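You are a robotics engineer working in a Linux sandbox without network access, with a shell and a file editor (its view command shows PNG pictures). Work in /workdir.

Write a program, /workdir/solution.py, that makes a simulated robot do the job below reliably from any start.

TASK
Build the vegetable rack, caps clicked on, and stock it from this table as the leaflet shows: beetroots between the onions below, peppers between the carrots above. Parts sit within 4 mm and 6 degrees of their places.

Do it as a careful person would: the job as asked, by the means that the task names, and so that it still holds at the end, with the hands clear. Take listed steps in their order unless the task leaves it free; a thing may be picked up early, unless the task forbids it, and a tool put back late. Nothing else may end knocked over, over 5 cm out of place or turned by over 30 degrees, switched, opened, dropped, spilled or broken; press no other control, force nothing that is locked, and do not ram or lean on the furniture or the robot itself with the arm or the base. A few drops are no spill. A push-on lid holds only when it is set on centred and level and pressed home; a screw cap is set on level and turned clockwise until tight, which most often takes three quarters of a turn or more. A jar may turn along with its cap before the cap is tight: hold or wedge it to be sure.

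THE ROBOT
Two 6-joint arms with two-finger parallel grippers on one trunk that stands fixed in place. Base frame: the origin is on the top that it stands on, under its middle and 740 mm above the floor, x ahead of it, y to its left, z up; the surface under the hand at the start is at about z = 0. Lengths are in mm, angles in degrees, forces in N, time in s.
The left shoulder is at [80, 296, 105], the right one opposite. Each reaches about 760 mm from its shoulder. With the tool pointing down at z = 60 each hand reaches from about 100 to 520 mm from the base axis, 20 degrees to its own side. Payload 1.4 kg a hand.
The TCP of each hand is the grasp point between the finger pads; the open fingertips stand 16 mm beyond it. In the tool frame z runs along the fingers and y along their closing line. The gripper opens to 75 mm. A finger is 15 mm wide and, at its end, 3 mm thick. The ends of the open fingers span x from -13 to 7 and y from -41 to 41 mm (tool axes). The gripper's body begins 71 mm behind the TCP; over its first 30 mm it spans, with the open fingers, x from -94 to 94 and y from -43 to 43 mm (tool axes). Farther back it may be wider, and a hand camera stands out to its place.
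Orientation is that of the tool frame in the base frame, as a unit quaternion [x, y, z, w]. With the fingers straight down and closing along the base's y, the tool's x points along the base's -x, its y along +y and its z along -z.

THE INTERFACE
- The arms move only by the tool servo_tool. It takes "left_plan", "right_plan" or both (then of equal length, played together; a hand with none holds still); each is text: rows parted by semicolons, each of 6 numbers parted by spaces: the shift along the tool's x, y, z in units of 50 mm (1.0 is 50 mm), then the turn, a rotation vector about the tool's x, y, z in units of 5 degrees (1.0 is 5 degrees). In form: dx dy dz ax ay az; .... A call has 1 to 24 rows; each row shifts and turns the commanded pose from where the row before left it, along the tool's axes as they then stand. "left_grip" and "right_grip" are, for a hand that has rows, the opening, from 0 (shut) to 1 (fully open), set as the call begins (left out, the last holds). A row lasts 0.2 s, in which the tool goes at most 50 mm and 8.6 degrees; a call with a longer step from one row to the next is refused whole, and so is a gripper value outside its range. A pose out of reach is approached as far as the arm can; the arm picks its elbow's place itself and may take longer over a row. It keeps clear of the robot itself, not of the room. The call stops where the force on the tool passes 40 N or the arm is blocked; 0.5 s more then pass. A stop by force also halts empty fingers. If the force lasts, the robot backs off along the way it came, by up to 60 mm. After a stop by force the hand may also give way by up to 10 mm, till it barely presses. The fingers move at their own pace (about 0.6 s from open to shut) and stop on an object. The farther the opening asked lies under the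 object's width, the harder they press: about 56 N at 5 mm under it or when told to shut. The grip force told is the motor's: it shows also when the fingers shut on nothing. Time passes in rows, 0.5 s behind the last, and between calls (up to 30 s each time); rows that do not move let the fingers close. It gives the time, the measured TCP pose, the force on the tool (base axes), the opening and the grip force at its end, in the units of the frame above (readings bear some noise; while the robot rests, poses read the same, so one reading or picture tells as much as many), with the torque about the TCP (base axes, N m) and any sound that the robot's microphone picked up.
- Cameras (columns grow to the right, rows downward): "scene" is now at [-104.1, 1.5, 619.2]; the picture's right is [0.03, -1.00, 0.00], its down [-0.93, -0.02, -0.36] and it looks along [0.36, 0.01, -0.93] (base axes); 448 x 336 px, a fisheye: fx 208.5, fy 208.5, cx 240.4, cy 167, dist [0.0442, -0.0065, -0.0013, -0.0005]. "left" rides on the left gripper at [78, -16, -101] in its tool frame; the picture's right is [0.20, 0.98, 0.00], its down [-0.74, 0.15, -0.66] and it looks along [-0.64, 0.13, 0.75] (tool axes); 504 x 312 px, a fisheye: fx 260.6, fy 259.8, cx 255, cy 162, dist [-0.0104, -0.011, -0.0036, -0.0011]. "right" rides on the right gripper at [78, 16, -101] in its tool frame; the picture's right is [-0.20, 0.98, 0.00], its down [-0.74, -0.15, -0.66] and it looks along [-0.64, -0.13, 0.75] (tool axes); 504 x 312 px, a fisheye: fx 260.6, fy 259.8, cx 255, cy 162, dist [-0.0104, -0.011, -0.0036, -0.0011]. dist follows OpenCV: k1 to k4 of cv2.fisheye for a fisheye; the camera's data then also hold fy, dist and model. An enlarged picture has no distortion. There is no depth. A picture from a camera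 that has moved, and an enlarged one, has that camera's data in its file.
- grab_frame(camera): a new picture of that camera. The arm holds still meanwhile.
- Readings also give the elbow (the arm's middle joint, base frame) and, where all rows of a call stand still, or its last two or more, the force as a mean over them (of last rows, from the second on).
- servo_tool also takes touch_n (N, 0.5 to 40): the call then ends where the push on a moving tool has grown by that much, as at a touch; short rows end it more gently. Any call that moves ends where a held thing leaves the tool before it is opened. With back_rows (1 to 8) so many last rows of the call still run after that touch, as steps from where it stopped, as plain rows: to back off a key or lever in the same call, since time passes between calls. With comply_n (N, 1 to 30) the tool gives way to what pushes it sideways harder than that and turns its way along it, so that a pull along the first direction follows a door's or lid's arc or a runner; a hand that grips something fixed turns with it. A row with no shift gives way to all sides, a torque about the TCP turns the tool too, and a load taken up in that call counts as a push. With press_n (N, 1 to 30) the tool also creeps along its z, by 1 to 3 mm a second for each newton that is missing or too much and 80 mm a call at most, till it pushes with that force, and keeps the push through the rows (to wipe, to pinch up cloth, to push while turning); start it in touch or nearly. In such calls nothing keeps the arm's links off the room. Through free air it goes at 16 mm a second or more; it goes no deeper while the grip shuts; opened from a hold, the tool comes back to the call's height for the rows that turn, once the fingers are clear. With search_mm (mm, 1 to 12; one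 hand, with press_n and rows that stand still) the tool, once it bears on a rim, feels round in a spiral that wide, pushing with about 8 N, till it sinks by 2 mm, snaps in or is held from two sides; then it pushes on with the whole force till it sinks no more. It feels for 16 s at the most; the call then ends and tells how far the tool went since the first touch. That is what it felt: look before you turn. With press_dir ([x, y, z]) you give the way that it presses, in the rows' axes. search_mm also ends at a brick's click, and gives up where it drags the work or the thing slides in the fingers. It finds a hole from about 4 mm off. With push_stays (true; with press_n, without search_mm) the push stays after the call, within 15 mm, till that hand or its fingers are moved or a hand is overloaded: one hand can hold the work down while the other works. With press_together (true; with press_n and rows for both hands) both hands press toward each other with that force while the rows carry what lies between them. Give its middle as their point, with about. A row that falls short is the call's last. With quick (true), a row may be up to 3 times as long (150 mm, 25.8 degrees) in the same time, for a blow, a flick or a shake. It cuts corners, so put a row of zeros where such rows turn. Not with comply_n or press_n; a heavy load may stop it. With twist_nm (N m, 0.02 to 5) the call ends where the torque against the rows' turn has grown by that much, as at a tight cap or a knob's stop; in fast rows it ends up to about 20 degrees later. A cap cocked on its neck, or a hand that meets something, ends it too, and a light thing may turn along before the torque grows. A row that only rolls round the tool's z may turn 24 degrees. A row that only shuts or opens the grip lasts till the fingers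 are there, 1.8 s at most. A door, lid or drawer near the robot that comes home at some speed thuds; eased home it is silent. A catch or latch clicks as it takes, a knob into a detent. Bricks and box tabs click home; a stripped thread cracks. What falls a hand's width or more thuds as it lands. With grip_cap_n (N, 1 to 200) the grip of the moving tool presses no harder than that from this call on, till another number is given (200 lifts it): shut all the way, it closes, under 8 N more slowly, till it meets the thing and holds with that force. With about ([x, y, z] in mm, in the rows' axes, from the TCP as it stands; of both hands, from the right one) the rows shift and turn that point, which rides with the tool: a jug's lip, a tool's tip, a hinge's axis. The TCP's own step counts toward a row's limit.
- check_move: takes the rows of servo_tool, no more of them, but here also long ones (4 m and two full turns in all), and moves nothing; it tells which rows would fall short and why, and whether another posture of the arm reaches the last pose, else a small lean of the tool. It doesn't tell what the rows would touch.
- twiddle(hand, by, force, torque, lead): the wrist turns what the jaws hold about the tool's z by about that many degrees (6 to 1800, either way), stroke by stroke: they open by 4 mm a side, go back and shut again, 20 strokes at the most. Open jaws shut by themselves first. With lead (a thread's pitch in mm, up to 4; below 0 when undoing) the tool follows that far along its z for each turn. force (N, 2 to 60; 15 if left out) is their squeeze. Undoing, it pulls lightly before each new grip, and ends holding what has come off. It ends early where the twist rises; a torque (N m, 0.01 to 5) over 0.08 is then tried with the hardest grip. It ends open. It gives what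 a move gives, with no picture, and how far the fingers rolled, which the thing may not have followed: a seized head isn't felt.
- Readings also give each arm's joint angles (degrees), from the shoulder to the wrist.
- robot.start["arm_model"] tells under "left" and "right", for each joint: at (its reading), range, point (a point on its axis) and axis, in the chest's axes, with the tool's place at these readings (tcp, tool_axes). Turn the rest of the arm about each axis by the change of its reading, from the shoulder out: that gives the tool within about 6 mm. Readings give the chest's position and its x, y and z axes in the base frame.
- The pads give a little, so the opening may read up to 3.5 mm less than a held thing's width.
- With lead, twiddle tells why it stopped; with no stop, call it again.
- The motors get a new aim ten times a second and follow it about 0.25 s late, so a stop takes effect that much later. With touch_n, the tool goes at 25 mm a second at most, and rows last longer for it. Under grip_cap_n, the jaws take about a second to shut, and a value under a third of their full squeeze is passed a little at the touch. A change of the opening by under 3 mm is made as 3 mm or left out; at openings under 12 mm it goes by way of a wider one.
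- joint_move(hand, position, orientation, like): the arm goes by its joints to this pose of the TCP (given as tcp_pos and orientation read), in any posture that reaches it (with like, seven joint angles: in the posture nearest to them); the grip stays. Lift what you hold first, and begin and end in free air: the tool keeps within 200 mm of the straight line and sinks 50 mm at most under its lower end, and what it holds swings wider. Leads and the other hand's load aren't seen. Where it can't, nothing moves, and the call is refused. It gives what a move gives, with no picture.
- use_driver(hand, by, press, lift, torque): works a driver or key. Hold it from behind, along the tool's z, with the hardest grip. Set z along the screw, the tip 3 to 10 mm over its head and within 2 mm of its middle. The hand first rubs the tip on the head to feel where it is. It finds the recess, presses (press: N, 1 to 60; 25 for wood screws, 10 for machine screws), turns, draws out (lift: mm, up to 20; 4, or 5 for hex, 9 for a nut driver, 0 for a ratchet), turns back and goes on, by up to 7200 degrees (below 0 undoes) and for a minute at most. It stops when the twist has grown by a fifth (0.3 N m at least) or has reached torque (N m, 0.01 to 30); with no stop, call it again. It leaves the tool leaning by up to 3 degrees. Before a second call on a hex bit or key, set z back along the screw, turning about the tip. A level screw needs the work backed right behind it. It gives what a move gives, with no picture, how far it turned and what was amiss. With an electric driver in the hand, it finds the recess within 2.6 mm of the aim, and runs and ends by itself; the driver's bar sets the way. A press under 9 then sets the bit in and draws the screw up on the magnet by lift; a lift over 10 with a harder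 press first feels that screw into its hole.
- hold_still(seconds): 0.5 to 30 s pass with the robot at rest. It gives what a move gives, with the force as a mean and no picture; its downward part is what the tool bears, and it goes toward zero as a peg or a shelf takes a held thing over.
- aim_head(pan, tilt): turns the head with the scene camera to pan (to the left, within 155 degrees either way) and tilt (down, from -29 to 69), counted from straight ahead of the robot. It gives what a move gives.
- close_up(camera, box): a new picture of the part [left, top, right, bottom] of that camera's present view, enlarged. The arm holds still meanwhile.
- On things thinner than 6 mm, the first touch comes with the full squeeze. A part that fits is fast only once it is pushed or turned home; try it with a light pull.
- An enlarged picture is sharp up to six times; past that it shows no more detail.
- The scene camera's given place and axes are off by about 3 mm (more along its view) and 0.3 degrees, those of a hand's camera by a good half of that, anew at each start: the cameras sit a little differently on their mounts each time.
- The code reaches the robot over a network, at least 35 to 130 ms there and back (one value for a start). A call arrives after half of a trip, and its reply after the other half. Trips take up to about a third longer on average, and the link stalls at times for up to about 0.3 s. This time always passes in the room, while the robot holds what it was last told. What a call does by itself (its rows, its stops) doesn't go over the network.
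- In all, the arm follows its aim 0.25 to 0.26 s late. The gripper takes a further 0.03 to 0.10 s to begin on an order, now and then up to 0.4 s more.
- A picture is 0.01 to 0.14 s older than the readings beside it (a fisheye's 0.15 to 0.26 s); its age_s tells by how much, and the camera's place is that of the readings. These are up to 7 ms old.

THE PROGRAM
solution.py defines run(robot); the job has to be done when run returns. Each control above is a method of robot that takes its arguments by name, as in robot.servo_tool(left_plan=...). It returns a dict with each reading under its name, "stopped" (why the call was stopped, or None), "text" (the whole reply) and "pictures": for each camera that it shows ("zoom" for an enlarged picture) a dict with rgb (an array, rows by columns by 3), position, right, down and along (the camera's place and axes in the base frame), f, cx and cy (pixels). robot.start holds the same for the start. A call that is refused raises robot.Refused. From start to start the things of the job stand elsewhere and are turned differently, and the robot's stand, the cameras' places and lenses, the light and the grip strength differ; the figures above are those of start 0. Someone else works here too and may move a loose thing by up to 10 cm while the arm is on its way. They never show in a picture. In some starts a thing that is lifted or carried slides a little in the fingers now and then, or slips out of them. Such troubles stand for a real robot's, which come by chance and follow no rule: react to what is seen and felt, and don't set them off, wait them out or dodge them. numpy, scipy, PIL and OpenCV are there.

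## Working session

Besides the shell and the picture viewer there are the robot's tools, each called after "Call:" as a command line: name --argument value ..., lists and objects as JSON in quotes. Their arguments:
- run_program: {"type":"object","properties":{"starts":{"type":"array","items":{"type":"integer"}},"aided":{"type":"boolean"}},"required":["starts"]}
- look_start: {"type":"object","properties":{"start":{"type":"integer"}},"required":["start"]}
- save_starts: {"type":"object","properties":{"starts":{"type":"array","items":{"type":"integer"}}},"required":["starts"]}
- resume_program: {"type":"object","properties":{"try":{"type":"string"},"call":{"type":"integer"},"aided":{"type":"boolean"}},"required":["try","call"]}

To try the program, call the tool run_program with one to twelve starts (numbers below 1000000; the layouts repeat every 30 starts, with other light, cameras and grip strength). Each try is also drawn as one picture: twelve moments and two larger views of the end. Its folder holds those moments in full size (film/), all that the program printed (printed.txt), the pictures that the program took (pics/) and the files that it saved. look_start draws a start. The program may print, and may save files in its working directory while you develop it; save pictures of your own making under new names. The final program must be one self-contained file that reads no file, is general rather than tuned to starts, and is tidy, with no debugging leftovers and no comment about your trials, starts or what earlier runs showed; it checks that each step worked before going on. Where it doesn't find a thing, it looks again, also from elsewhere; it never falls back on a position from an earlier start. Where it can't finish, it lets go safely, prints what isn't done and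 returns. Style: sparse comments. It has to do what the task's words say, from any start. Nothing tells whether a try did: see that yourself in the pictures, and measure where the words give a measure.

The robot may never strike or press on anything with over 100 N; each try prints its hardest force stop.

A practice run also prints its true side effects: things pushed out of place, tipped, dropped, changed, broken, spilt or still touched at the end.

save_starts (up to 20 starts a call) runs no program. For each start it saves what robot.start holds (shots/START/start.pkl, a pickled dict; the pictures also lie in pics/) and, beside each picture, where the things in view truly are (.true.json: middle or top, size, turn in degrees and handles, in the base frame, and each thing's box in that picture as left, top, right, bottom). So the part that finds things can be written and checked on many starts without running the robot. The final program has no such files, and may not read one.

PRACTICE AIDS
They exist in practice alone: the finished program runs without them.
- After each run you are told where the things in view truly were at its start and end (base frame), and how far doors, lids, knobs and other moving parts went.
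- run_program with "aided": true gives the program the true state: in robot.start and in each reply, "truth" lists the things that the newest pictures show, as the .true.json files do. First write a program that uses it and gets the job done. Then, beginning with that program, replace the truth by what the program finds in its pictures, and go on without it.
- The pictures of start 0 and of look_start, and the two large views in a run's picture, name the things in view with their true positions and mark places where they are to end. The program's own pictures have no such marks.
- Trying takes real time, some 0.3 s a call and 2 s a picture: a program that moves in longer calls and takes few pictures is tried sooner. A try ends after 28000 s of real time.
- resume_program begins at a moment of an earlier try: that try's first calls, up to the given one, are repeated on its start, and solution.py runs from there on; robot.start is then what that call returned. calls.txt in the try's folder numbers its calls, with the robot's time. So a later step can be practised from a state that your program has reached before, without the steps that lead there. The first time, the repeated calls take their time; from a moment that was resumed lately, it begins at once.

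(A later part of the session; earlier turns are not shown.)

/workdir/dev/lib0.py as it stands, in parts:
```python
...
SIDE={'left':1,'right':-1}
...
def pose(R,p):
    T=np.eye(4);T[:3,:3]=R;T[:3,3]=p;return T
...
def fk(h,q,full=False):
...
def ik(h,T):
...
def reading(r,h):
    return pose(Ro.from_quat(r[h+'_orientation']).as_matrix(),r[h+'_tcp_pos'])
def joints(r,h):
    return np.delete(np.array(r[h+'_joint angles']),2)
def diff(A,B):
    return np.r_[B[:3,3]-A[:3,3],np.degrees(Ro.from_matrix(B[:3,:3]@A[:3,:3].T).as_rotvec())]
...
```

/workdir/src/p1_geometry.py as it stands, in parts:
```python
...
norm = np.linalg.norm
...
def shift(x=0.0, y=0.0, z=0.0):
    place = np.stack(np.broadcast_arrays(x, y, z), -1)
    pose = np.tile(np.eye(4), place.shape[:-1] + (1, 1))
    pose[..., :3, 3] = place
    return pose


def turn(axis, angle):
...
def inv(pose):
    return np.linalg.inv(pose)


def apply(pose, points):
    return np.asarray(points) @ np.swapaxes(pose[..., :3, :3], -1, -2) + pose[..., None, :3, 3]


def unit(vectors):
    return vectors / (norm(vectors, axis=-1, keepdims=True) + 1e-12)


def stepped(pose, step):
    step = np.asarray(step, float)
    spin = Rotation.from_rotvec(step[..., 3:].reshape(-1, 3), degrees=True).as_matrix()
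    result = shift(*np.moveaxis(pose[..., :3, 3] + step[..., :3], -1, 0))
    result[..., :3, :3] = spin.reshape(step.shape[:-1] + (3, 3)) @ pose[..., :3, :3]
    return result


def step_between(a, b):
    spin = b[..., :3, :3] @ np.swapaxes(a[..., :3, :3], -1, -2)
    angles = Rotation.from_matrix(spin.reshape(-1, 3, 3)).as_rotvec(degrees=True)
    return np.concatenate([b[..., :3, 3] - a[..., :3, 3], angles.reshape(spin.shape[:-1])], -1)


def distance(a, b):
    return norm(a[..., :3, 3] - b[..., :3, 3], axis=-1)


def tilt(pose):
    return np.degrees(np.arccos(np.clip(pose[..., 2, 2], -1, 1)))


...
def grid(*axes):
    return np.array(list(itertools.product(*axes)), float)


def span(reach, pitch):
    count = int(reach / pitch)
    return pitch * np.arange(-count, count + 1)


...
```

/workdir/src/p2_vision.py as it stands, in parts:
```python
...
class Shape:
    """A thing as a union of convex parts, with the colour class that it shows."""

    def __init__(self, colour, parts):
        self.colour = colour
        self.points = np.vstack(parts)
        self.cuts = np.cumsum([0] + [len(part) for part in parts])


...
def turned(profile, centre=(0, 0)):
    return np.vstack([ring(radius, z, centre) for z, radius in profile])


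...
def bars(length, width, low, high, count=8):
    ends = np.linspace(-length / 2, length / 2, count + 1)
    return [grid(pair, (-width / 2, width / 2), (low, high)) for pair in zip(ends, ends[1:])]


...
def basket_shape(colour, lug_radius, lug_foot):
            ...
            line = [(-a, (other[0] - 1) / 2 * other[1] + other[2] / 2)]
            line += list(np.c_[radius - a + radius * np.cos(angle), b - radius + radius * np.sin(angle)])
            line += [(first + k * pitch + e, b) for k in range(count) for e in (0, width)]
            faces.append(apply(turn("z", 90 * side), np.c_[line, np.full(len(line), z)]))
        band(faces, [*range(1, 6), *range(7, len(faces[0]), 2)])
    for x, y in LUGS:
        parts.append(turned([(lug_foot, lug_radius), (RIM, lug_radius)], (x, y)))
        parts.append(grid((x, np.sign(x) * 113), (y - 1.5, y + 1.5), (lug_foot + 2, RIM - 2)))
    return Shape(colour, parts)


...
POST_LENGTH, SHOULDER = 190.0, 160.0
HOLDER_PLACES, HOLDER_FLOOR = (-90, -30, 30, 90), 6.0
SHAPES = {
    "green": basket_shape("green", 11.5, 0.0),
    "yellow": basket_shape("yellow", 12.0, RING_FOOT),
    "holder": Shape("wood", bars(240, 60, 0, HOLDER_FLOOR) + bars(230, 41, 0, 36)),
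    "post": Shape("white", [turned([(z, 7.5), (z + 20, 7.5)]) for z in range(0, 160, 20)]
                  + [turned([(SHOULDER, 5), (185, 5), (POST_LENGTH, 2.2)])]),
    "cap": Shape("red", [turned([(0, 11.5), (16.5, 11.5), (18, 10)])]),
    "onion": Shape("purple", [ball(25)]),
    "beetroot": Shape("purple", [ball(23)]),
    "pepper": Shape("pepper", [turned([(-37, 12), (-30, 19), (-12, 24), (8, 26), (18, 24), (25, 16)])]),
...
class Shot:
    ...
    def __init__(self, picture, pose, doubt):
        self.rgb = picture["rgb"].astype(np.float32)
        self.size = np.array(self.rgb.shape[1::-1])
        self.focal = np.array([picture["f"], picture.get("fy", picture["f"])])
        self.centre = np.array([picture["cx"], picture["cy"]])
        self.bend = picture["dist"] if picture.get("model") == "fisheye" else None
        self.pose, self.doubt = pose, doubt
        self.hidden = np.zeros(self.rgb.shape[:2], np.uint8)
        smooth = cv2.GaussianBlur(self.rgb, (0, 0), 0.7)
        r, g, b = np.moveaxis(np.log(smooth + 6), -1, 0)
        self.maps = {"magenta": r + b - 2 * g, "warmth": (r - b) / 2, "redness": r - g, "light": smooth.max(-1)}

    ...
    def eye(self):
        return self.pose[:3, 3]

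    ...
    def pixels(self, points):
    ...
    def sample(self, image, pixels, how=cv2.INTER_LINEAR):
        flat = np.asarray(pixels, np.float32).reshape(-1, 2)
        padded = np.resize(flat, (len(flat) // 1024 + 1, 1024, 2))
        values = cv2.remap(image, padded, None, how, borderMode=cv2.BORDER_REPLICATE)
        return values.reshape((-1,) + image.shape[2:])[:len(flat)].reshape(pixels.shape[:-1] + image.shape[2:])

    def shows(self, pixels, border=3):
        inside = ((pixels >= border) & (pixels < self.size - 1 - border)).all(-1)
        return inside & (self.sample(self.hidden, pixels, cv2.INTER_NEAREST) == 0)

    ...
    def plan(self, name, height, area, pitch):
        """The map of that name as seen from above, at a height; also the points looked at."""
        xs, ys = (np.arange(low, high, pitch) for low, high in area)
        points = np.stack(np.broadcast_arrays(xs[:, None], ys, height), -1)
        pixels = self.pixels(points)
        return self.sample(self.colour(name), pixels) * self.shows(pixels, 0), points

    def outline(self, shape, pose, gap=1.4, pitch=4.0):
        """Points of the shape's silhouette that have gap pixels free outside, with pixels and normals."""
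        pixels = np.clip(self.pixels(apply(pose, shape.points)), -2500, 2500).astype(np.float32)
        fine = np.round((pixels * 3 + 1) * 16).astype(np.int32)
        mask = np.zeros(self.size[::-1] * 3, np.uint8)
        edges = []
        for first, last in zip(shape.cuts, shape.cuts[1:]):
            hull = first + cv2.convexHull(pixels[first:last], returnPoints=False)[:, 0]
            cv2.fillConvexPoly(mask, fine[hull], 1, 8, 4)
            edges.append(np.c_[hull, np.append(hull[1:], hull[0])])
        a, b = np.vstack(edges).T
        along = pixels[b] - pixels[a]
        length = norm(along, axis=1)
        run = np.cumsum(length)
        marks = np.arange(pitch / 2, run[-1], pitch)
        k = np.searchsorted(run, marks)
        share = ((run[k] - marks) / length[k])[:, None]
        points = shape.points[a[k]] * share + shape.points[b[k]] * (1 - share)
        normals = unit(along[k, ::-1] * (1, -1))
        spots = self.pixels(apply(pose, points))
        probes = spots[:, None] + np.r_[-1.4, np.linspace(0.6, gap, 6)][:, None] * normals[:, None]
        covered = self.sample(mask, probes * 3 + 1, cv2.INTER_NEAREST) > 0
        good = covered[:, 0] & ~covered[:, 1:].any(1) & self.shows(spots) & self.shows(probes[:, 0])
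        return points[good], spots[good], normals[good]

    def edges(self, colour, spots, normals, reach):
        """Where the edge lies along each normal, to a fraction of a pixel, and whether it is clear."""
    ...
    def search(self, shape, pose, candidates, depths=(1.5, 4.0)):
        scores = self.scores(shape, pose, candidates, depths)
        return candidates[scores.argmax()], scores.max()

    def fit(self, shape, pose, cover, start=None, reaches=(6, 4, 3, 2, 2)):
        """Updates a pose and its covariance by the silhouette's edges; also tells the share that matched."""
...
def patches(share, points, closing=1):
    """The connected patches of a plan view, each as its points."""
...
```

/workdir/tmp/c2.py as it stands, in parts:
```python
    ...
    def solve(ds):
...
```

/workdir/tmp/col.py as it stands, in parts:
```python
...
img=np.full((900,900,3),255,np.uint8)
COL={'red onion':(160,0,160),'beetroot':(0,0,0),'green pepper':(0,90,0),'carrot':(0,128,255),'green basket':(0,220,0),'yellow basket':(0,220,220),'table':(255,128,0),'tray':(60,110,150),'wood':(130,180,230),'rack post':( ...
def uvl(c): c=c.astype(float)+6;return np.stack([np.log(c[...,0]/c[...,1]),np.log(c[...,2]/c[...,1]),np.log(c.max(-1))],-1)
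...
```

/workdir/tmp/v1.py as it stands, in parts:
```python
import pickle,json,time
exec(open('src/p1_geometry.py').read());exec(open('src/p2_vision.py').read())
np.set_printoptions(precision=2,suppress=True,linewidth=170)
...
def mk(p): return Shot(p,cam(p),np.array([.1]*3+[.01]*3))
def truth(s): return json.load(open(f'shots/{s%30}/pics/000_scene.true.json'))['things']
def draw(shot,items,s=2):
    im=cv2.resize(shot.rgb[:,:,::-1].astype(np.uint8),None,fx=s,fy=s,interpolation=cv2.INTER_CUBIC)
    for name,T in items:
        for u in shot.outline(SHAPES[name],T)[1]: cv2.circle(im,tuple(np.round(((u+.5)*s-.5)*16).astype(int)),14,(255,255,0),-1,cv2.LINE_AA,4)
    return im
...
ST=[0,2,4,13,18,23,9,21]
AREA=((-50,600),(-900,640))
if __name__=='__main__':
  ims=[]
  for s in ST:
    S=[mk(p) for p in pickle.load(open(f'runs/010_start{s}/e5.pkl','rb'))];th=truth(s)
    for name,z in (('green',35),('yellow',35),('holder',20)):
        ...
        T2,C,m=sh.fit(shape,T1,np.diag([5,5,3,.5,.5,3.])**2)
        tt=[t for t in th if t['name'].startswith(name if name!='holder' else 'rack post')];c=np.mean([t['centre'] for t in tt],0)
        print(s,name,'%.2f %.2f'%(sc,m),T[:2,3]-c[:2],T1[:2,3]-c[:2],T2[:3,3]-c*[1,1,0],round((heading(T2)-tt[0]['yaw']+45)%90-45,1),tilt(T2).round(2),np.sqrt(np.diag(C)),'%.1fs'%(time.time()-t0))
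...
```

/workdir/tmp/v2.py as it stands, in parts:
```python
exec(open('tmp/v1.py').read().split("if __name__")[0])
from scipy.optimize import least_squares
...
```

View /workdir/tmp/a.png

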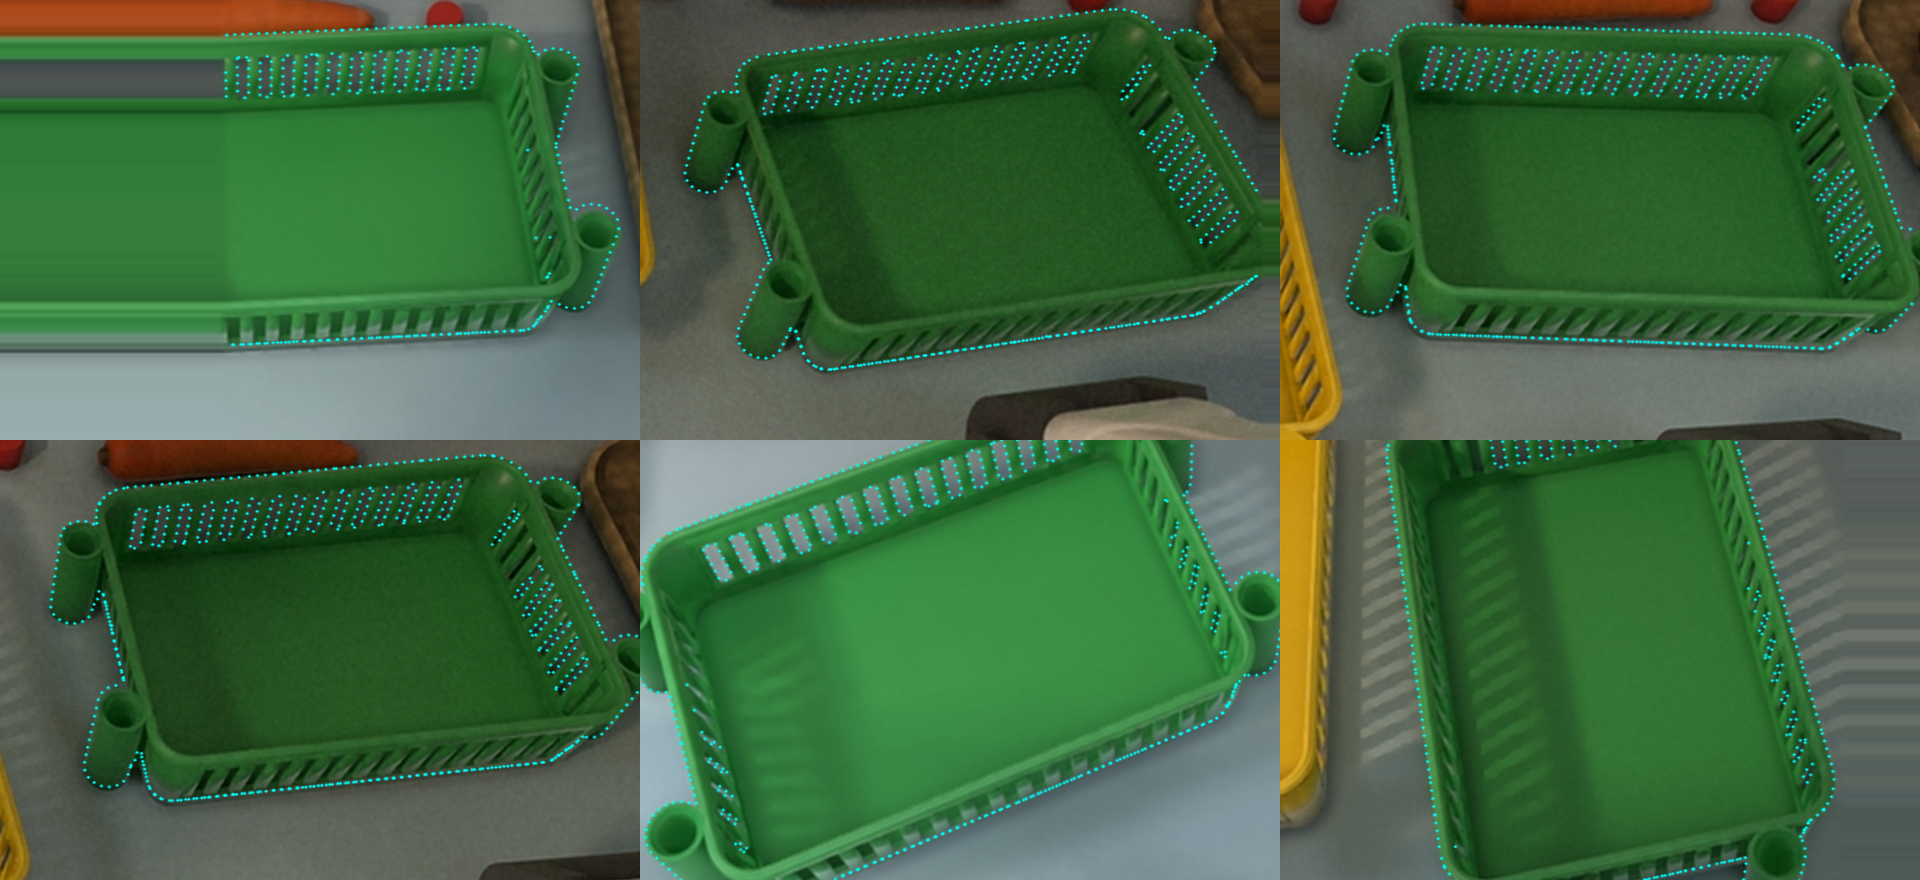

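```bash
cd /workdir; python3 - <<'E'
s=open('src/p2_vision.py').read()
s=s.replace('''    def __init__(self, colour, parts):
        self.colour = colour
''','''    def __init__(self, colour, parts, blurred=(0, 0, 0)):
        self.colour, self.blurred = colour, blurred
''')
s=s.replace('''"""A thing as a union of convex parts, with the colour class that it shows."""''','''"""A thing as a union of convex parts, with its colour and the half size of a box where edges mislead."""''')
s=s.replace("return Shape(colour, parts)\n","return Shape(colour, parts, (112, 80, 12))\n")
s=s.replace("""        return points[good], spots[good], normals[good]""","""        good &= (np.abs(points) >= shape.blurred).any(1)
        return points[good], spots[good], normals[good]""")
open('src/p2_vision.py','w').write(s)
E
cat > tmp/v3.py <<'E'
exec(open('tmp/v1.py').read().split("if __name__")[0])
ims=[]
for s in ST:
    P=pickle.load(open(f'runs/010_start{s}/e5.pkl','rb'));S=[mk(p) for p in P];th=truth(s);obs=[]
    print(s,{k:v for k,v in P[0].items() if k in('f','fy','cx','cy','dist')})
    for name in ('green','yellow'):
        shape=SHAPES[name];t=[t for t in th if t['name']==name+' basket'][0];Tt=shift(*t['centre'][:2],0)@turn('z',t['yaw'])
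        C=np.diag([8,8,8,1,1,3.])**2
        for k,sh in enumerate(S):
            if sh.shows(sh.pixels(apply(Tt,grid(span(120,30),span(80,20),[40])))).mean()<.6:continue
            T=sh.search(shape,Tt,stepped(Tt,grid(span(16,2),span(16,2),[0],[0],[0],span(3,1.5))),(3,7))[0]
            T,_,m=sh.fit(shape,Tt,C,start=T)
            print('  ',name,k,'%.2f'%m,step_between(Tt,T),Tt[:2,3])
            if s in(18,9) and name=='yellow' and k:ims.append(draw(sh,[(name,T)]))
cv2.imwrite('tmp/a.png',np.hstack(ims[:2]))
E
python3 tmp/v3.py
```

```text
0 {'f': 208.5, 'cx': 240.4, 'cy': 167.0, 'fy': 208.5, 'dist': array([ 0.04, -0.01, -0.  , -0.  ])}
   green 0 0.56 [ 6.8   0.62 -5.06  0.52 -0.57 -0.3 ] [290. -85.]
   green 6 0.91 [ 4.01 -0.41 -3.87  0.1  -0.33 -0.59] [290. -85.]
   green 7 0.84 [ 3.85 -0.63 -3.82  0.21 -0.44 -0.48] [290. -85.]
   yellow 0 1.00 [ 5.64  1.74 -2.21  0.12  0.91 -0.58] [326. 189.]
   yellow 2 0.99 [ 5.45  0.67 -5.15 -0.18 -0.47 -0.82] [326. 189.]
   yellow 6 0.99 [ 5.41  0.63 -5.22 -0.13 -0.49 -0.8 ] [326. 189.]
2 {'f': 208.5, 'cx': 240.4, 'cy': 167.0, 'fy': 208.5, 'dist': array([ 0.04, -0.01, -0.  , -0.  ])}
   green 0 0.94 [ 6.2  -0.11 -7.    0.38 -0.07  0.51] [ 251. -343.]
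   green 3 0.78 [ 5.04 -2.01 -9.53 -0.2   0.13  0.06] [ 251. -343.]
   green 7 0.77 [ 4.57 -1.87 -9.12 -0.07  0.17  0.12] [ 251. -343.]
   yellow 0 0.90 [ 6.66  1.05 -8.32  0.37  0.81 -0.04] [319. -85.]
   yellow 2 0.99 [  5.68  -0.88 -10.62   0.17  -0.32  -0.14] [319. -85.]
   yellow 3 0.94 [ 4.81 -0.93 -9.78 -0.02 -0.28 -0.2 ] [319. -85.]
   yellow 6 0.98 [  5.69  -0.84 -10.44   0.28  -0.11  -0.21] [319. -85.]
   yellow 7 0.95 [ 4.05 -0.61 -8.19  0.05  0.16 -0.31] [319. -85.]
4 {'f': 208.5, 'cx': 240.4, 'cy': 167.0, 'fy': 208.5, 'dist': array([ 0.04, -0.01, -0.  , -0.  ])}
   green 0 0.87 [ 1.67 -2.66  7.97 -0.05 -0.58  0.12] [ 272. -332.]
   green 3 0.84 [-1.41 -3.27  7.5  -0.18 -0.27 -0.19] [ 272. -332.]
   green 7 0.83 [-1.66 -3.25  7.59 -0.19 -0.28 -0.21] [ 272. -332.]
   yellow 0 0.94 [-0.7  -0.4   7.22 -0.02  0.41  0.08] [264. -78.]
   yellow 6 0.96 [-0.39 -2.02  4.36  0.02 -0.73 -0.08] [264. -78.]
   yellow 7 0.81 [-1.45 -2.16  5.75  0.06 -0.47  0.01] [264. -78.]
13 {'f': 208.5, 'cx': 240.4, 'cy': 167.0, 'fy': 208.5, 'dist': array([ 0.04, -0.01, -0.  , -0.  ])}
   green 0 0.85 [ 0.69  0.84 -3.19  0.3  -0.03 -0.14] [ 274. -273.]
   green 3 0.75 [-2.87 -0.09 -3.54  0.03  0.13 -0.3 ] [ 274. -273.]
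   green 7 0.75 [-3.11 -0.06 -3.42  0.03  0.07 -0.28] [ 274. -273.]
   yellow 0 0.85 [-1.3   1.85 -3.14 -0.04  0.42  0.13] [246.   1.]
   yellow 6 0.90 [-2.57 -0.21 -4.96  0.11 -0.27 -0.19] [246.   1.]
18 {'f': 208.5, 'cx': 240.4, 'cy': 167.0, 'fy': 208.5, 'dist': array([ 0.04, -0.01, -0.  , -0.  ])}
   green 0 0.63 [ 7.57  5.17 -4.82  0.75 -0.65  0.58] [177.  62.]
   green 6 0.83 [ 4.5   3.49 -1.7   0.22 -0.3   0.31] [177.  62.]
   yellow 0 0.80 [ 6.82  6.32 -0.48 -0.07  0.87  0.18] [334. 355.]
   yellow 1 0.94 [ 5.35  4.8  -1.73 -0.25 -0.19 -0.32] [334. 355.]
   yellow 5 0.94 [ 4.95  4.39 -1.23 -0.01 -0.   -0.12] [334. 355.]
23 {'f': 208.5, 'cx': 240.4, 'cy': 167.0, 'fy': 208.5, 'dist': array([ 0.04, -0.01, -0.  , -0.  ])}
   green 0 0.88 [ 3.12  2.02 -1.59  0.32 -0.42 -0.42] [212.  -5.]
   green 6 0.74 [ 0.73  0.88 -0.6   0.18 -0.54 -0.46] [212.  -5.]
   yellow 0 1.00 [ 5.64  4.79 -3.67  0.06 -0.03 -0.13] [254. 198.]
   yellow 5 0.98 [ 1.63  1.56 -1.07 -0.03 -0.4  -0.25] [254. 198.]
   yellow 6 1.00 [ 1.18  1.02 -0.23  0.06 -0.29 -0.19] [254. 198.]
9 {'f': 208.5, 'cx': 240.4, 'cy': 167.0, 'fy': 208.5, 'dist': array([ 0.04, -0.01, -0.  , -0.  ])}
   green 0 0.60 [ 3.2   5.25 -0.95  0.55 -0.49  0.18] [233. -21.]
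   green 6 0.95 [ 0.01  4.17  1.33  0.28 -0.13 -0.07] [233. -21.]
   yellow 0 0.95 [ 3.93  8.25  0.08 -0.16  0.22  0.02] [412. 242.]
   yellow 1 0.98 [ 0.69  5.45  1.28  0.08 -0.06 -0.42] [412. 242.]
   yellow 2 0.99 [ 1.18  5.45  0.95  0.25 -0.11 -0.33] [412. 242.]
   yellow 5 0.99 [ 0.98  5.54  1.03 -0.1  -0.1  -0.45] [412. 242.]
21 {'f': 208.5, 'cx': 240.4, 'cy': 167.0, 'fy': 208.5, 'dist': array([ 0.04, -0.01, -0.  , -0.  ])}
   green 0 0.84 [ 6.17  4.42 -4.36  0.3  -0.54  0.38] [ 275. -239.]
   green 3 0.78 [ 2.67  3.72 -1.84  0.17  0.02  0.28] [ 275. -239.]
   green 7 0.77 [ 2.42  3.72 -1.7   0.19 -0.08  0.33] [ 275. -239.]
   yellow 0 0.88 [ 5.48  6.93 -1.39  0.22  0.69 -0.44] [268.   7.]
   yellow 6 0.98 [ 4.86  4.92 -2.21  0.2  -0.37 -0.52] [268.   7.]
```

View /workdir/tmp/a.png

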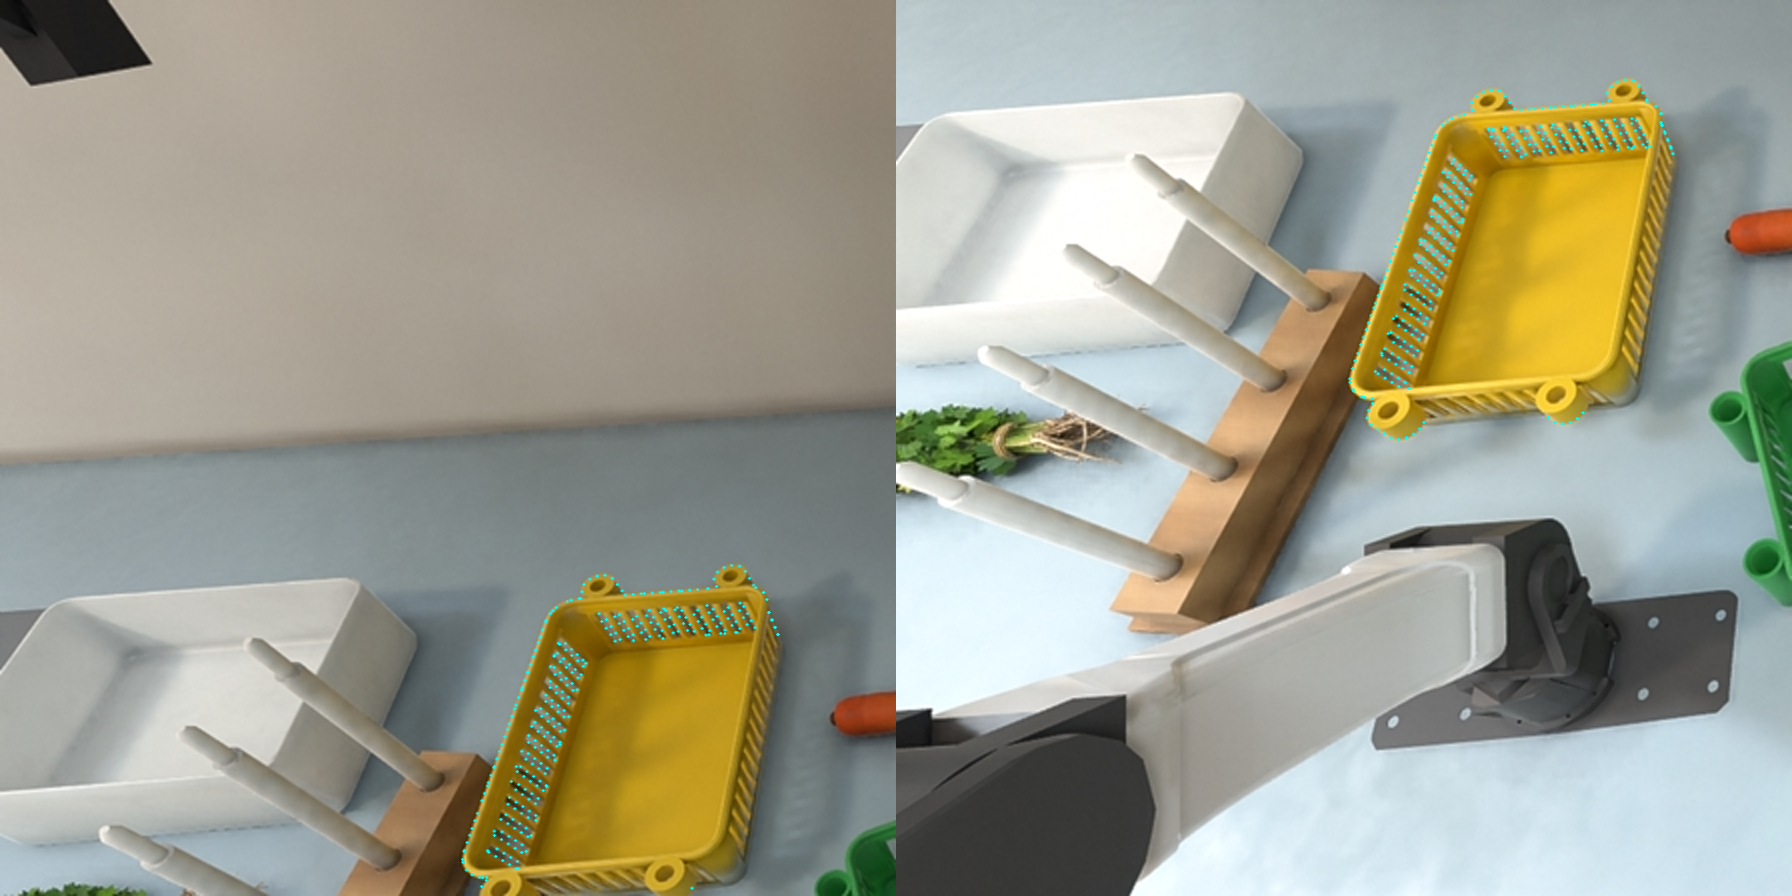

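```bash
cd /workdir; sed -i 's/self.centre = np.array(\[picture\["cx"\], picture\["cy"\]\])/self.centre = np.array([picture["cx"], picture["cy"]]) - 0.5/' src/p2_vision.py
cat > tmp/v2.py <<'E'
exec(open('tmp/v1.py').read().split("if __name__")[0])
from scipy.optimize import least_squares
DATA={}
for s in ST:
    S=[mk(p) for p in pickle.load(open(f'runs/010_start{s}/e5.pkl','rb'))];th=truth(s);obs=[]
    for name in ('green','yellow'):
        shape=SHAPES[name];t=[t for t in th if t['name']==name+' basket'][0];Tt=shift(*t['centre'][:2],0)@turn('z',t['yaw'])
        for sh in S[1:]:
            if sh.shows(sh.pixels(apply(Tt,grid(span(120,30),span(80,20),[40])))).mean()<.6:continue
            T=sh.search(shape,Tt,stepped(Tt,grid(span(16,2),span(16,2),[0],[0],[0],span(3,1.5))),(3,7))[0]
            T,C,m=sh.fit(shape,Tt,np.diag([8,8,8,1,1,3.])**2,start=T);obs.append((Tt,T,C))
    c=S[0].pose
    def res(x):
        F=stepped(c,x)@inv(c);return np.r_[np.concatenate([step_between(a,F@b)/np.sqrt(np.diag(C)+np.array([.3,.3,.1,.05,.05,.3])**2) for a,b,C in obs]),x/[4,4,4,.3,.3,.3]]
    r=least_squares(res,np.zeros(6));print(s,'   cam',r.x,np.abs(r.fun).max())
    DATA[s]=[stepped(c,r.x)@inv(c)@sh.pose for sh in S]
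pickle.dump(DATA,open('tmp/cams.pkl','wb'))
E
python3 tmp/v2.py
cat >> tmp/v1.py <<'E'
E
cat > tmp/v4.py <<'E'
exec(open('tmp/v1.py').read().split("if __name__")[0])
CAMS=pickle.load(open('tmp/cams.pkl','rb'))
def load(s):
    S=[mk(p) for p in pickle.load(open(f'runs/010_start{s}/e5.pkl','rb'))]
    for sh,c in zip(S,CAMS[s]):sh.pose=c
    return S
if __name__=='__main__':
  def hshape(d): return Shape('wood',bars(d[0],d[1],0,d[2])+bars(d[3],d[4],0,d[5]))
  def pshape(d): return Shape("white", [turned([(z, d[0]), (z + 20, d[0])]) for z in range(36, 140, 20)]+[turned([(130,d[0]),(d[1],d[0])]),turned([(150, d[2]), (d[3], d[2]), (d[4], d[5])])])
  for kind,mkshape,d,sig in (('holder',hshape,np.array([240,60,6,230,41,36.]),[2,2,.3,.1,.1,1]),('post',pshape,np.array([7.5,160,5,185,190,2.2]),[.7,.7,.01,.05,.05,.01])):
    G=[]
    for s in ST:
        S=load(s);P=np.array([t['centre'] for t in truth(s) if t['name']=='rack post']);u=P[np.argmax(P[:,0])]-P[np.argmin(P[:,0])]
        H=shift(*P.mean(0)[:2],0)@turn('z',np.degrees(np.arctan2(u[1],u[0])))
        for T in [H] if kind=='holder' else [H@shift(x,0,6) for x in HOLDER_PLACES]:
            if kind=='post' and s in(2,4,13,21):continue
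            G.append([[sh for sh in S[1:] if sh.shows(sh.pixels(apply(T,[[0,0,30],[0,0,30 if kind=='holder' else 190]]))).all()],T,T,s])
    for it in range(8):
        N=6+6*len(G);Hm=np.eye(N)*.02;g=np.zeros(N);sh0=mkshape(d);shs=[mkshape(d+e*.05) for e in np.eye(6)];al=[]
        for k,(shots,T,T0,s) in enumerate(G):
            sl=slice(6+6*k,12+6*k);Hm[sl,sl]+=np.diag(1/np.square(sig));g[sl]+=step_between(T0,T)/np.square(sig)
            for sh in shots:
                pts,uv,n=sh.outline(sh0,T,gap=4)
                if len(pts)<5:continue
                e,ok=sh.edges(sh0.colour,uv,n,4 if it<4 else 2)
                # shape derivative: express each point through its two nearest vertices on a common line
                V=sh0.points;J=np.zeros((len(pts),N));r=((uv-e)*n).sum(1)
                idx=[]
                for p in pts:
                    dd=norm(V-p,axis=1);o=np.argsort(dd)[:70 if kind=='post' else 30];a=o[0];ca=unit(V[o]-p)@unit(V[a]-p);b=o[np.argmin(ca)];idx.append((a,b,dd[b]/(dd[a]+dd[b]+1e-9)))
                a,b,w=map(np.array,zip(*idx))
                for j,sj in enumerate(shs):
                    D=sj.points-V;J[:,j]=((sh.pixels(apply(T,pts+D[a]*w[:,None]+D[b]*(1-w[:,None])))-uv)*n).sum(1)/.05
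                J[:,sl]=(((sh.pixels(apply(stepped(T,np.eye(6)*.01),pts))-uv)*n).sum(-1)/.01).T
                W=ok/(1+(r/.7)**2);Hm+=J.T@(J*W[:,None]);g+=J.T@(W*r);al+=list(abs(r[ok]))
        x=-np.linalg.solve(Hm,g);d=d+x[:6]
        for k,gk in enumerate(G):gk[1]=stepped(gk[1],x[6+6*k:12+6*k])
    print(kind,d,np.median(al));print(np.array([step_between(g[2],g[1]) for g in G])[:,:3].T)
E
python3 tmp/v4.py
```

```text
0    cam [-0.74 -2.88  6.61  0.07  0.27  0.38] 1.7563134039658679
2    cam [-4.77  1.58  9.36 -0.02 -0.03  0.03] 2.3391265629889824
4    cam [ 4.11  0.18 -4.13  0.19  0.26  0.13] 1.3595126326258777
13    cam [ 2.65 -0.82  4.34  0.06 -0.02  0.13] 1.0848239308085421
18    cam [-3.11 -3.23  2.46 -0.    0.1  -0.  ] 0.9120563161484895
23    cam [ 2.41 -0.86  2.17 -0.05  0.24  0.17] 1.2957327502574956
9    cam [ 0.4  -3.04 -0.62 -0.12  0.02  0.04] 1.365935856530451
21    cam [-1.91 -4.61  3.16 -0.11  0.17  0.3 ] 1.8820167056065975
holder [239.71  64.01   4.95 231.18  39.87  35.44] 0.12056528653220525
[[-0.26  0.64 -0.56 -0.33  0.31 -0.33 -0.08 -0.12]
 [ 1.41  0.67  0.39  1.48  1.98  1.38  1.34  1.6 ]
 [-0.   -0.04  0.06 -0.    0.02  0.04  0.07 -0.03]]
post [  7.52 161.14   4.72 187.62 188.07   4.23] 0.26724350820779746
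[[-0.96 -0.89 -0.93 -0.88  0.   -0.58 -0.15 -0.27 -1.04 -1.01 -0.91 -0.75 -1.17 -0.7  -0.27 -0.24]
 [ 0.45  0.5   0.67  0.75  0.    0.13 -0.15  0.2   0.44  0.44  0.71  0.81  0.04  0.21  0.32  0.17]
 [-0.   -0.   -0.   -0.    0.   -0.   -0.   -0.   -0.   -0.   -0.   -0.   -0.   -0.    0.    0.  ]]
```

```bash
cd /workdir; python3 - <<'E'
s=open('src/p2_vision.py').read()
s=s.replace('bars(240, 60, 0, HOLDER_FLOOR) + bars(230, 41, 0, 36)','bars(240, 64, 0, 5) + bars(231, 40, 0, 35.5)')
s=s.replace('turned([(SHOULDER, 5), (185, 5), (POST_LENGTH, 2.2)])','turned([(SHOULDER, 4.8), (186, 4.8), (POST_LENGTH, 2.4)])')
s+='''

# How each loose thing may rest: its pose over the surface, and the height at which it looks widest.
RESTS = {
    "onion": [(shift(z=25), 25)],
    "beetroot": [(shift(z=23), 23)],
    "pepper": [(shift(z=38), 35)],
    "carrot": [(shift(z=14) @ turn("y", 86), 14)],
    "cap": [(shift(), 9)],
}


def detect(shot, kind, floor, area):
    """Poses and scores of the things of a kind that rest at the height floor."""
    shape, found = SHAPES[kind], []
    size = np.ptp(shape.points, axis=0)
    for rest, middle in RESTS[kind]:
        for patch in patches(*shot.plan(shape.colour, floor + middle, area, 2), 2):
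            if not 0.3 < 4 * len(patch) / (size[0] * size[2]) < 16:
                continue
            centre = shift(*patch.mean(0)[:2], floor)
            if tilt(rest) < 45:
                places = patch[::len(patch) // 1500 + 1]
                trials = [(centre @ rest, shift(places[:, 0], places[:, 1], floor) @ rest)]
            else:
                steps = grid(span(12, 2), span(12, 2), [0], [0], [0], span(9, 3))
                axis = np.linalg.eigh(np.cov(patch[:, :2].T))[1][:, 1]
                along = np.degrees(np.arctan2(axis[1], axis[0]))
                poses = [centre @ turn("z", along + flip) @ rest for flip in (0, 180)]
                trials = [(pose, stepped(pose, steps)) for pose in poses]
            poses = np.vstack([candidates for _, candidates in trials])
            scores = np.concatenate([shot.scores(shape, *trial, (1.5, 4, size[0] / 4)) for trial in trials])
            while scores.max() > 0.45:
                best = scores.argmax()
                found.append((poses[best], scores[best]))
                scores[distance(poses, poses[best]) < max(size[0], 0.4 * size[2])] = 0
    return found


def purple_kind(shot, pose):
    spots = shot.pixels(pose[:3, 3] + grid(*[span(12, 6)] * 3))
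    return "onion" if np.median(shot.sample(shot.maps["magenta"], spots)) > 0.25 else "beetroot"
'''
open('src/p2_vision.py','w').write(s)
E
cat > tmp/v5.py <<'E'
exec(open('tmp/v4.py').read().split("if __name__")[0].replace("split(\"if __name__\")","split('if __na'+'me__')")) if 0 else None
exec(open('tmp/v1.py').read().split("if __name__")[0])
CAMS=pickle.load(open('tmp/cams.pkl','rb'))
def load(s):
    S=[mk(p) for p in pickle.load(open(f'runs/010_start{s}/e5.pkl','rb'))]
    for sh,c in zip(S,CAMS[s]):sh.pose=c
    return S
ims=[];N={'onion':'red onion','beetroot':'beetroot','pepper':'green pepper','carrot':'carrot'}
for s in ST:
    S=load(s);th=truth(s);t0=time.time();out=[]
    for k in (3,4,7,8,2):
        sh=S[k];items=[]
        for kind in RESTS:
            for T,sc in detect(sh,kind,3 if kind not in('cap','carrot') else 0,((0,560),(-860,600))):
                if kind in('onion','beetroot') and purple_kind(sh,T)!=kind:continue
                items.append((kind,T));c=np.array([t['centre'] for t in th if t['name']==N.get(kind)] or [[0,0,0]]);e=(T[:3,3]-c)[np.argmin(norm(T[:3,3]-c,axis=1))]
                out.append('%s%d(%.2f %d,%d)'%(kind[:3],k,sc,*e[:2].round()))
        if k in(3,8) and s in(0,2,4,18):ims.append(draw(sh,items,1))
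    print(s,'%.1fs'%(time.time()-t0),' '.join(sorted(out)))
cv2.imwrite('tmp/a.png',np.vstack([np.hstack(ims[:4]),np.hstack(ims[4:])]))
E
python3 tmp/v5.py
```

```text
0 0.9s bee3(0.90 1,-2) bee3(0.93 0,1) bee4(0.93 1,-2) bee7(0.92 -1,0) bee8(0.94 1,-2) cap2(0.72 426,76) cap2(0.75 542,-20) cap3(0.75 460,-194) cap7(0.88 462,-194) car2(0.69 10,15) car2(0.94 -1,-10) car3(0.50 0,-11) car3(0.65 -1,-23) car7(0.50 8,-14) oni3(0.94 1,1) oni3(0.95 0,-1) oni3(0.95 0,0) oni3(0.96 -1,0) oni4(0.48 3,-9) oni4(0.94 0,-2) oni4(0.97 -2,-1) oni7(0.71 -5,1) oni7(0.95 0,-1) oni7(0.95 0,0) oni7(0.97 -1,0) oni8(0.46 5,-11) oni8(0.94 0,-2) oni8(0.96 -2,-1) pep3(0.78 2,0) pep3(0.90 -2,2) pep4(0.82 0,2) pep7(0.82 2,0) pep7(0.88 -2,2) pep8(0.81 0,2)
2 0.8s bee4(0.74 0,-1) bee4(0.81 -1,-3) bee8(0.75 0,-1) bee8(0.85 -1,-3) cap3(0.64 392,-468) cap3(0.73 434,-220) cap3(0.74 472,-546) cap3(0.75 522,-242) cap4(0.45 260,-776) cap4(0.55 388,-468) cap4(0.65 474,-546) cap7(0.64 392,-468) cap7(0.74 432,-218) cap8(0.54 388,-468) cap8(0.62 474,-548) car3(0.89 2,8) car3(0.94 -3,-9) car7(0.89 2,10) oni4(0.79 -3,-2) oni4(0.84 -1,0) oni4(0.84 -2,0) oni4(0.88 -2,0) oni8(0.77 -3,-4) oni8(0.86 -1,0) oni8(0.86 -2,0) oni8(0.88 -2,0) pep4(0.60 0,0) pep4(0.84 -3,2) pep8(0.59 -2,2) pep8(0.83 -3,0)
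4 0.7s bee4(0.83 1,-3) bee4(0.86 1,-3) bee8(0.84 1,-1) bee8(0.84 1,-5) cap3(0.76 434,-214) cap3(0.76 458,-484) cap3(0.77 404,-478) cap3(0.77 506,-240) cap4(0.73 404,-478) cap4(0.74 460,-484) cap7(0.77 434,-214) cap7(0.79 408,-480) cap8(0.72 460,-484) cap8(0.74 406,-480) car3(0.89 3,9) car3(0.93 -1,-9) car7(0.90 3,9) oni4(0.87 -2,-2) oni4(0.88 1,-1) oni4(0.90 -1,2) oni4(0.92 0,1) oni8(0.86 -2,-2) oni8(0.88 -1,2) oni8(0.89 0,1) oni8(0.89 1,-1) pep4(0.73 0,2) pep4(0.88 -1,2) pep8(0.76 0,2) pep8(0.88 -1,2)
13 0.8s bee3(0.79 -1,0) bee4(0.74 -1,0) bee4(0.91 0,-2) bee7(0.77 -1,0) bee8(0.78 -1,0) bee8(0.92 0,-2) cap2(0.77 434,-124) cap3(0.76 434,-126) cap3(0.76 448,-432) cap3(0.76 458,-366) cap7(0.77 434,-126) car3(0.89 2,10) car3(0.92 -3,-10) car7(0.89 2,9) oni4(0.91 0,-1) oni4(0.92 -2,-2) oni4(0.92 1,1) oni4(0.93 0,0) oni8(0.90 -1,1) oni8(0.91 0,1) oni8(0.92 0,0) oni8(0.94 -2,-2) pep4(0.81 -1,3) pep4(0.90 -1,1) pep8(0.80 -1,3) pep8(0.90 -1,1)
18 0.6s bee3(0.92 -2,-1) bee3(0.95 0,-2) bee7(0.92 -2,-1) bee7(0.92 -2,-2) cap2(0.68 420,150) cap2(0.71 418,104) cap2(0.73 422,32) cap2(0.74 378,-12) car2(0.88 2,11) car2(0.93 -1,-12) oni3(0.93 -3,0) oni3(0.95 -3,-1) oni3(0.96 -4,-1) oni3(0.97 -1,0) oni7(0.95 -3,-1) oni7(0.95 -3,0) oni7(0.96 -3,0) oni7(0.96 -4,-1) pep3(0.88 -4,0) pep3(0.89 -5,3) pep4(0.88 -3,3) pep7(0.85 -3,3) pep7(0.89 -4,0) pep8(0.81 -3,1)
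23 0.9s bee3(0.90 0,-2) bee3(0.94 -1,0) bee4(0.95 0,-2) bee7(0.92 -1,0) bee7(0.94 0,-2) bee8(0.93 0,-2) cap2(0.62 396,76) cap2(0.77 442,96) cap3(0.77 436,-192) cap3(0.78 376,-198) cap7(0.79 376,-198) cap7(0.81 440,-192) car2(0.89 3,11) car2(0.93 -2,-10) car3(0.69 0,-12) car3(0.81 -3,-17) car7(0.70 0,-12) oni3(0.62 5,1) oni3(0.95 1,-1) oni3(0.95 1,-2) oni3(0.96 1,-2) oni4(0.50 1,-7) oni4(0.93 1,-2) oni4(0.98 -1,-4) oni7(0.92 1,1) oni7(0.94 -1,-2) oni7(0.95 1,-2) oni7(0.96 -1,-1) oni8(0.46 3,-9) oni8(0.94 1,-2) oni8(0.98 -1,-4) pep3(0.60 -4,6) pep3(0.88 -1,1) pep4(0.80 0,0) pep7(0.89 -3,1) pep8(0.79 0,0)
9 0.8s bee3(0.91 1,-1) bee3(0.93 -1,-1) bee4(0.60 -3,-5) bee7(0.93 -1,-1) bee7(0.93 -1,-1) bee8(0.53 -5,-5) cap2(0.75 394,124) cap2(0.76 468,128) cap2(0.79 398,-106) cap2(0.80 486,-136) cap3(0.79 398,-104) cap3(0.79 486,-136) cap7(0.79 398,-104) car2(0.90 3,10) car2(0.93 0,-10) oni3(0.95 -1,-1) oni3(0.96 -1,-1) oni3(0.96 -1,1) oni3(0.96 -3,-1) oni4(0.93 -1,-1) oni7(0.94 -3,1) oni7(0.96 -1,-1) oni7(0.96 -1,-1) oni7(0.97 -3,-1) oni8(0.93 -1,-1) pep3(0.84 -3,3) pep3(0.86 -2,0) pep4(0.79 -1,1) pep7(0.77 -1,1) pep7(0.86 -2,0) pep8(0.78 -1,1)
21 0.7s bee3(0.88 -1,1) bee4(0.82 -1,1) bee4(0.86 0,-2) bee7(0.80 -1,1) bee8(0.79 -1,1) bee8(0.86 0,-2) cap2(0.75 414,-140) cap2(0.91 532,-178) cap3(0.72 432,-382) cap3(0.72 488,-374) cap3(0.74 414,-140) cap3(0.76 534,-174) cap7(0.76 416,-142) cap7(0.85 434,-382) car3(0.60 2,10) car3(0.92 -2,-8) car7(0.60 2,10) oni4(0.89 0,2) oni4(0.93 -1,0) oni4(0.95 0,0) oni4(0.95 1,1) oni8(0.91 0,2) oni8(0.93 1,1) oni8(0.94 -1,0) oni8(0.95 0,0) pep3(0.86 0,1) pep4(0.78 1,3) pep4(0.90 0,1) pep7(0.86 0,1) pep8(0.77 -1,5) pep8(0.89 0,1)
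```

View /workdir/tmp/a.png

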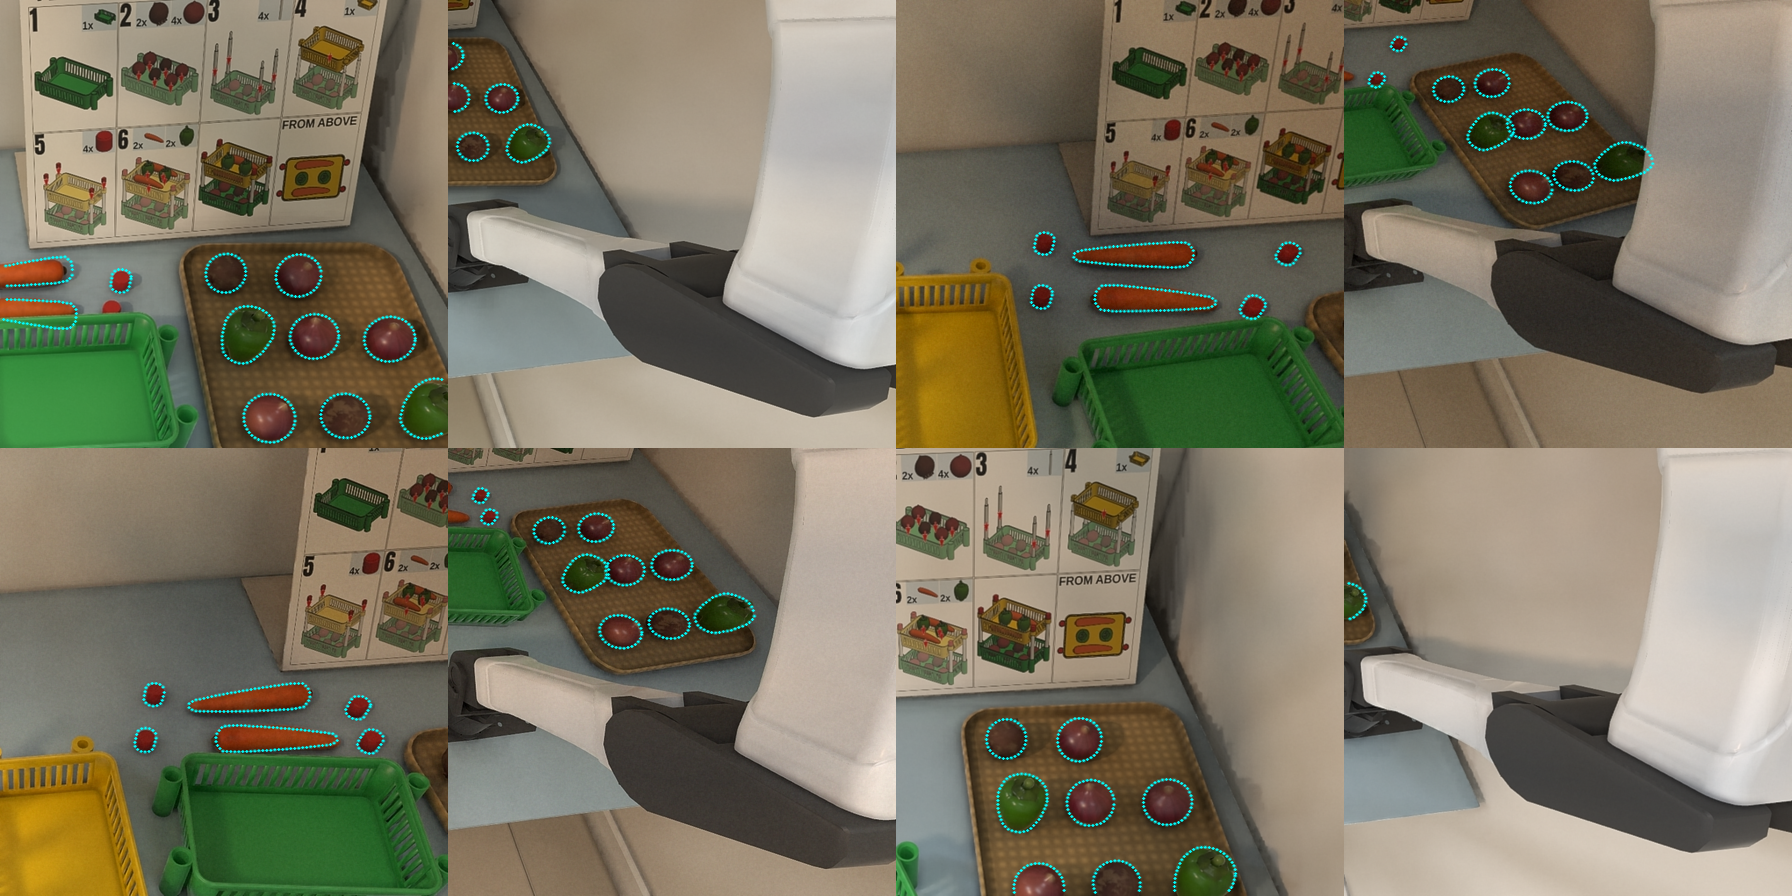

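```bash
cd /workdir; cat > tmp/k1.py <<'E'
import sys;sys.path.insert(0,'dev')
from lib0 import *
S,LOG=pickle.load(open('runs/006_start6/e2.pkl','rb'))
A=[];B=[]
for L in LOG:
    h=L['h'];r=L['last'];q=ik(h,reading(r,h));dq=np.radians(q-ik(h,L['cmd']))
    J=np.stack([diff(fk(h,q),fk(h,q+d*.01)) for d in np.eye(6)],1)/.01;J[:3]*=57.3e-3
    tau=J.T@np.r_[r[h+'_ft_force'],r[h+'_moment']];A.append(dq);B.append(tau)
A=np.array(A);B=np.array(B)
for j in range(6):
    k=np.polyfit(A[:,j],B[:,j],1);print(j,k,np.std(B[:,j]-np.polyval(k,A[:,j])),np.std(B[:,j]))
E_=[]
for s in range(30):
    r=pickle.load(open(f'shots/{s}/start.pkl','rb'))
    E_.append(np.r_[[np.abs(diff(reading(r,h),fk(h,joints(r,h)))).max() for h in SIDE],r['left_tcp_pos'],r['right_tcp_pos'],r['chest position']])
E_=np.array(E_);print(E_.min(0));print(E_.max(0));print([k for k in r])
E
python3 tmp/k1.py
```

```text
0 [ 4.92 -0.01] 0.22557260970937276 0.22682012564132797
1 [-32.59   0.07] 0.46274944533408624 0.5564348637611904
2 [92.66 -0.27] 1.0751405644997507 1.4658818218689378
3 [-28.84  -0.07] 0.899526460920838 0.919864255269347
4 [-8.57  0.01] 0.14415977098414468 0.15792027533345557
5 [ 5.5  -0.01] 0.12584915618617176 0.13240664285164364
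[   0.13    0.07  387.8   220.3   108.    394.1  -296.3   118.9    -0.2    -0.2   104.8 ]
[   0.55    0.48  398.5   295.7   123.8   401.   -294.1   132.      0.2     0.2   105.2 ]
['stopped', 'text', 'clock', 'left_tcp_pos', 'left_orientation', 'left_ft_force', 'left_moment', 'left_opening', 'left_grasp_force', 'left_joint angles', 'left_elbow', 'right_tcp_pos', 'right_orientation', 'right_ft_force', 'right_moment', 'right_opening', 'right_grasp_force', 'right_joint angles', 'right_elbow', 'chest position', 'chest axes', 'head pan, tilt', 'pictures', 'arm_model']
```

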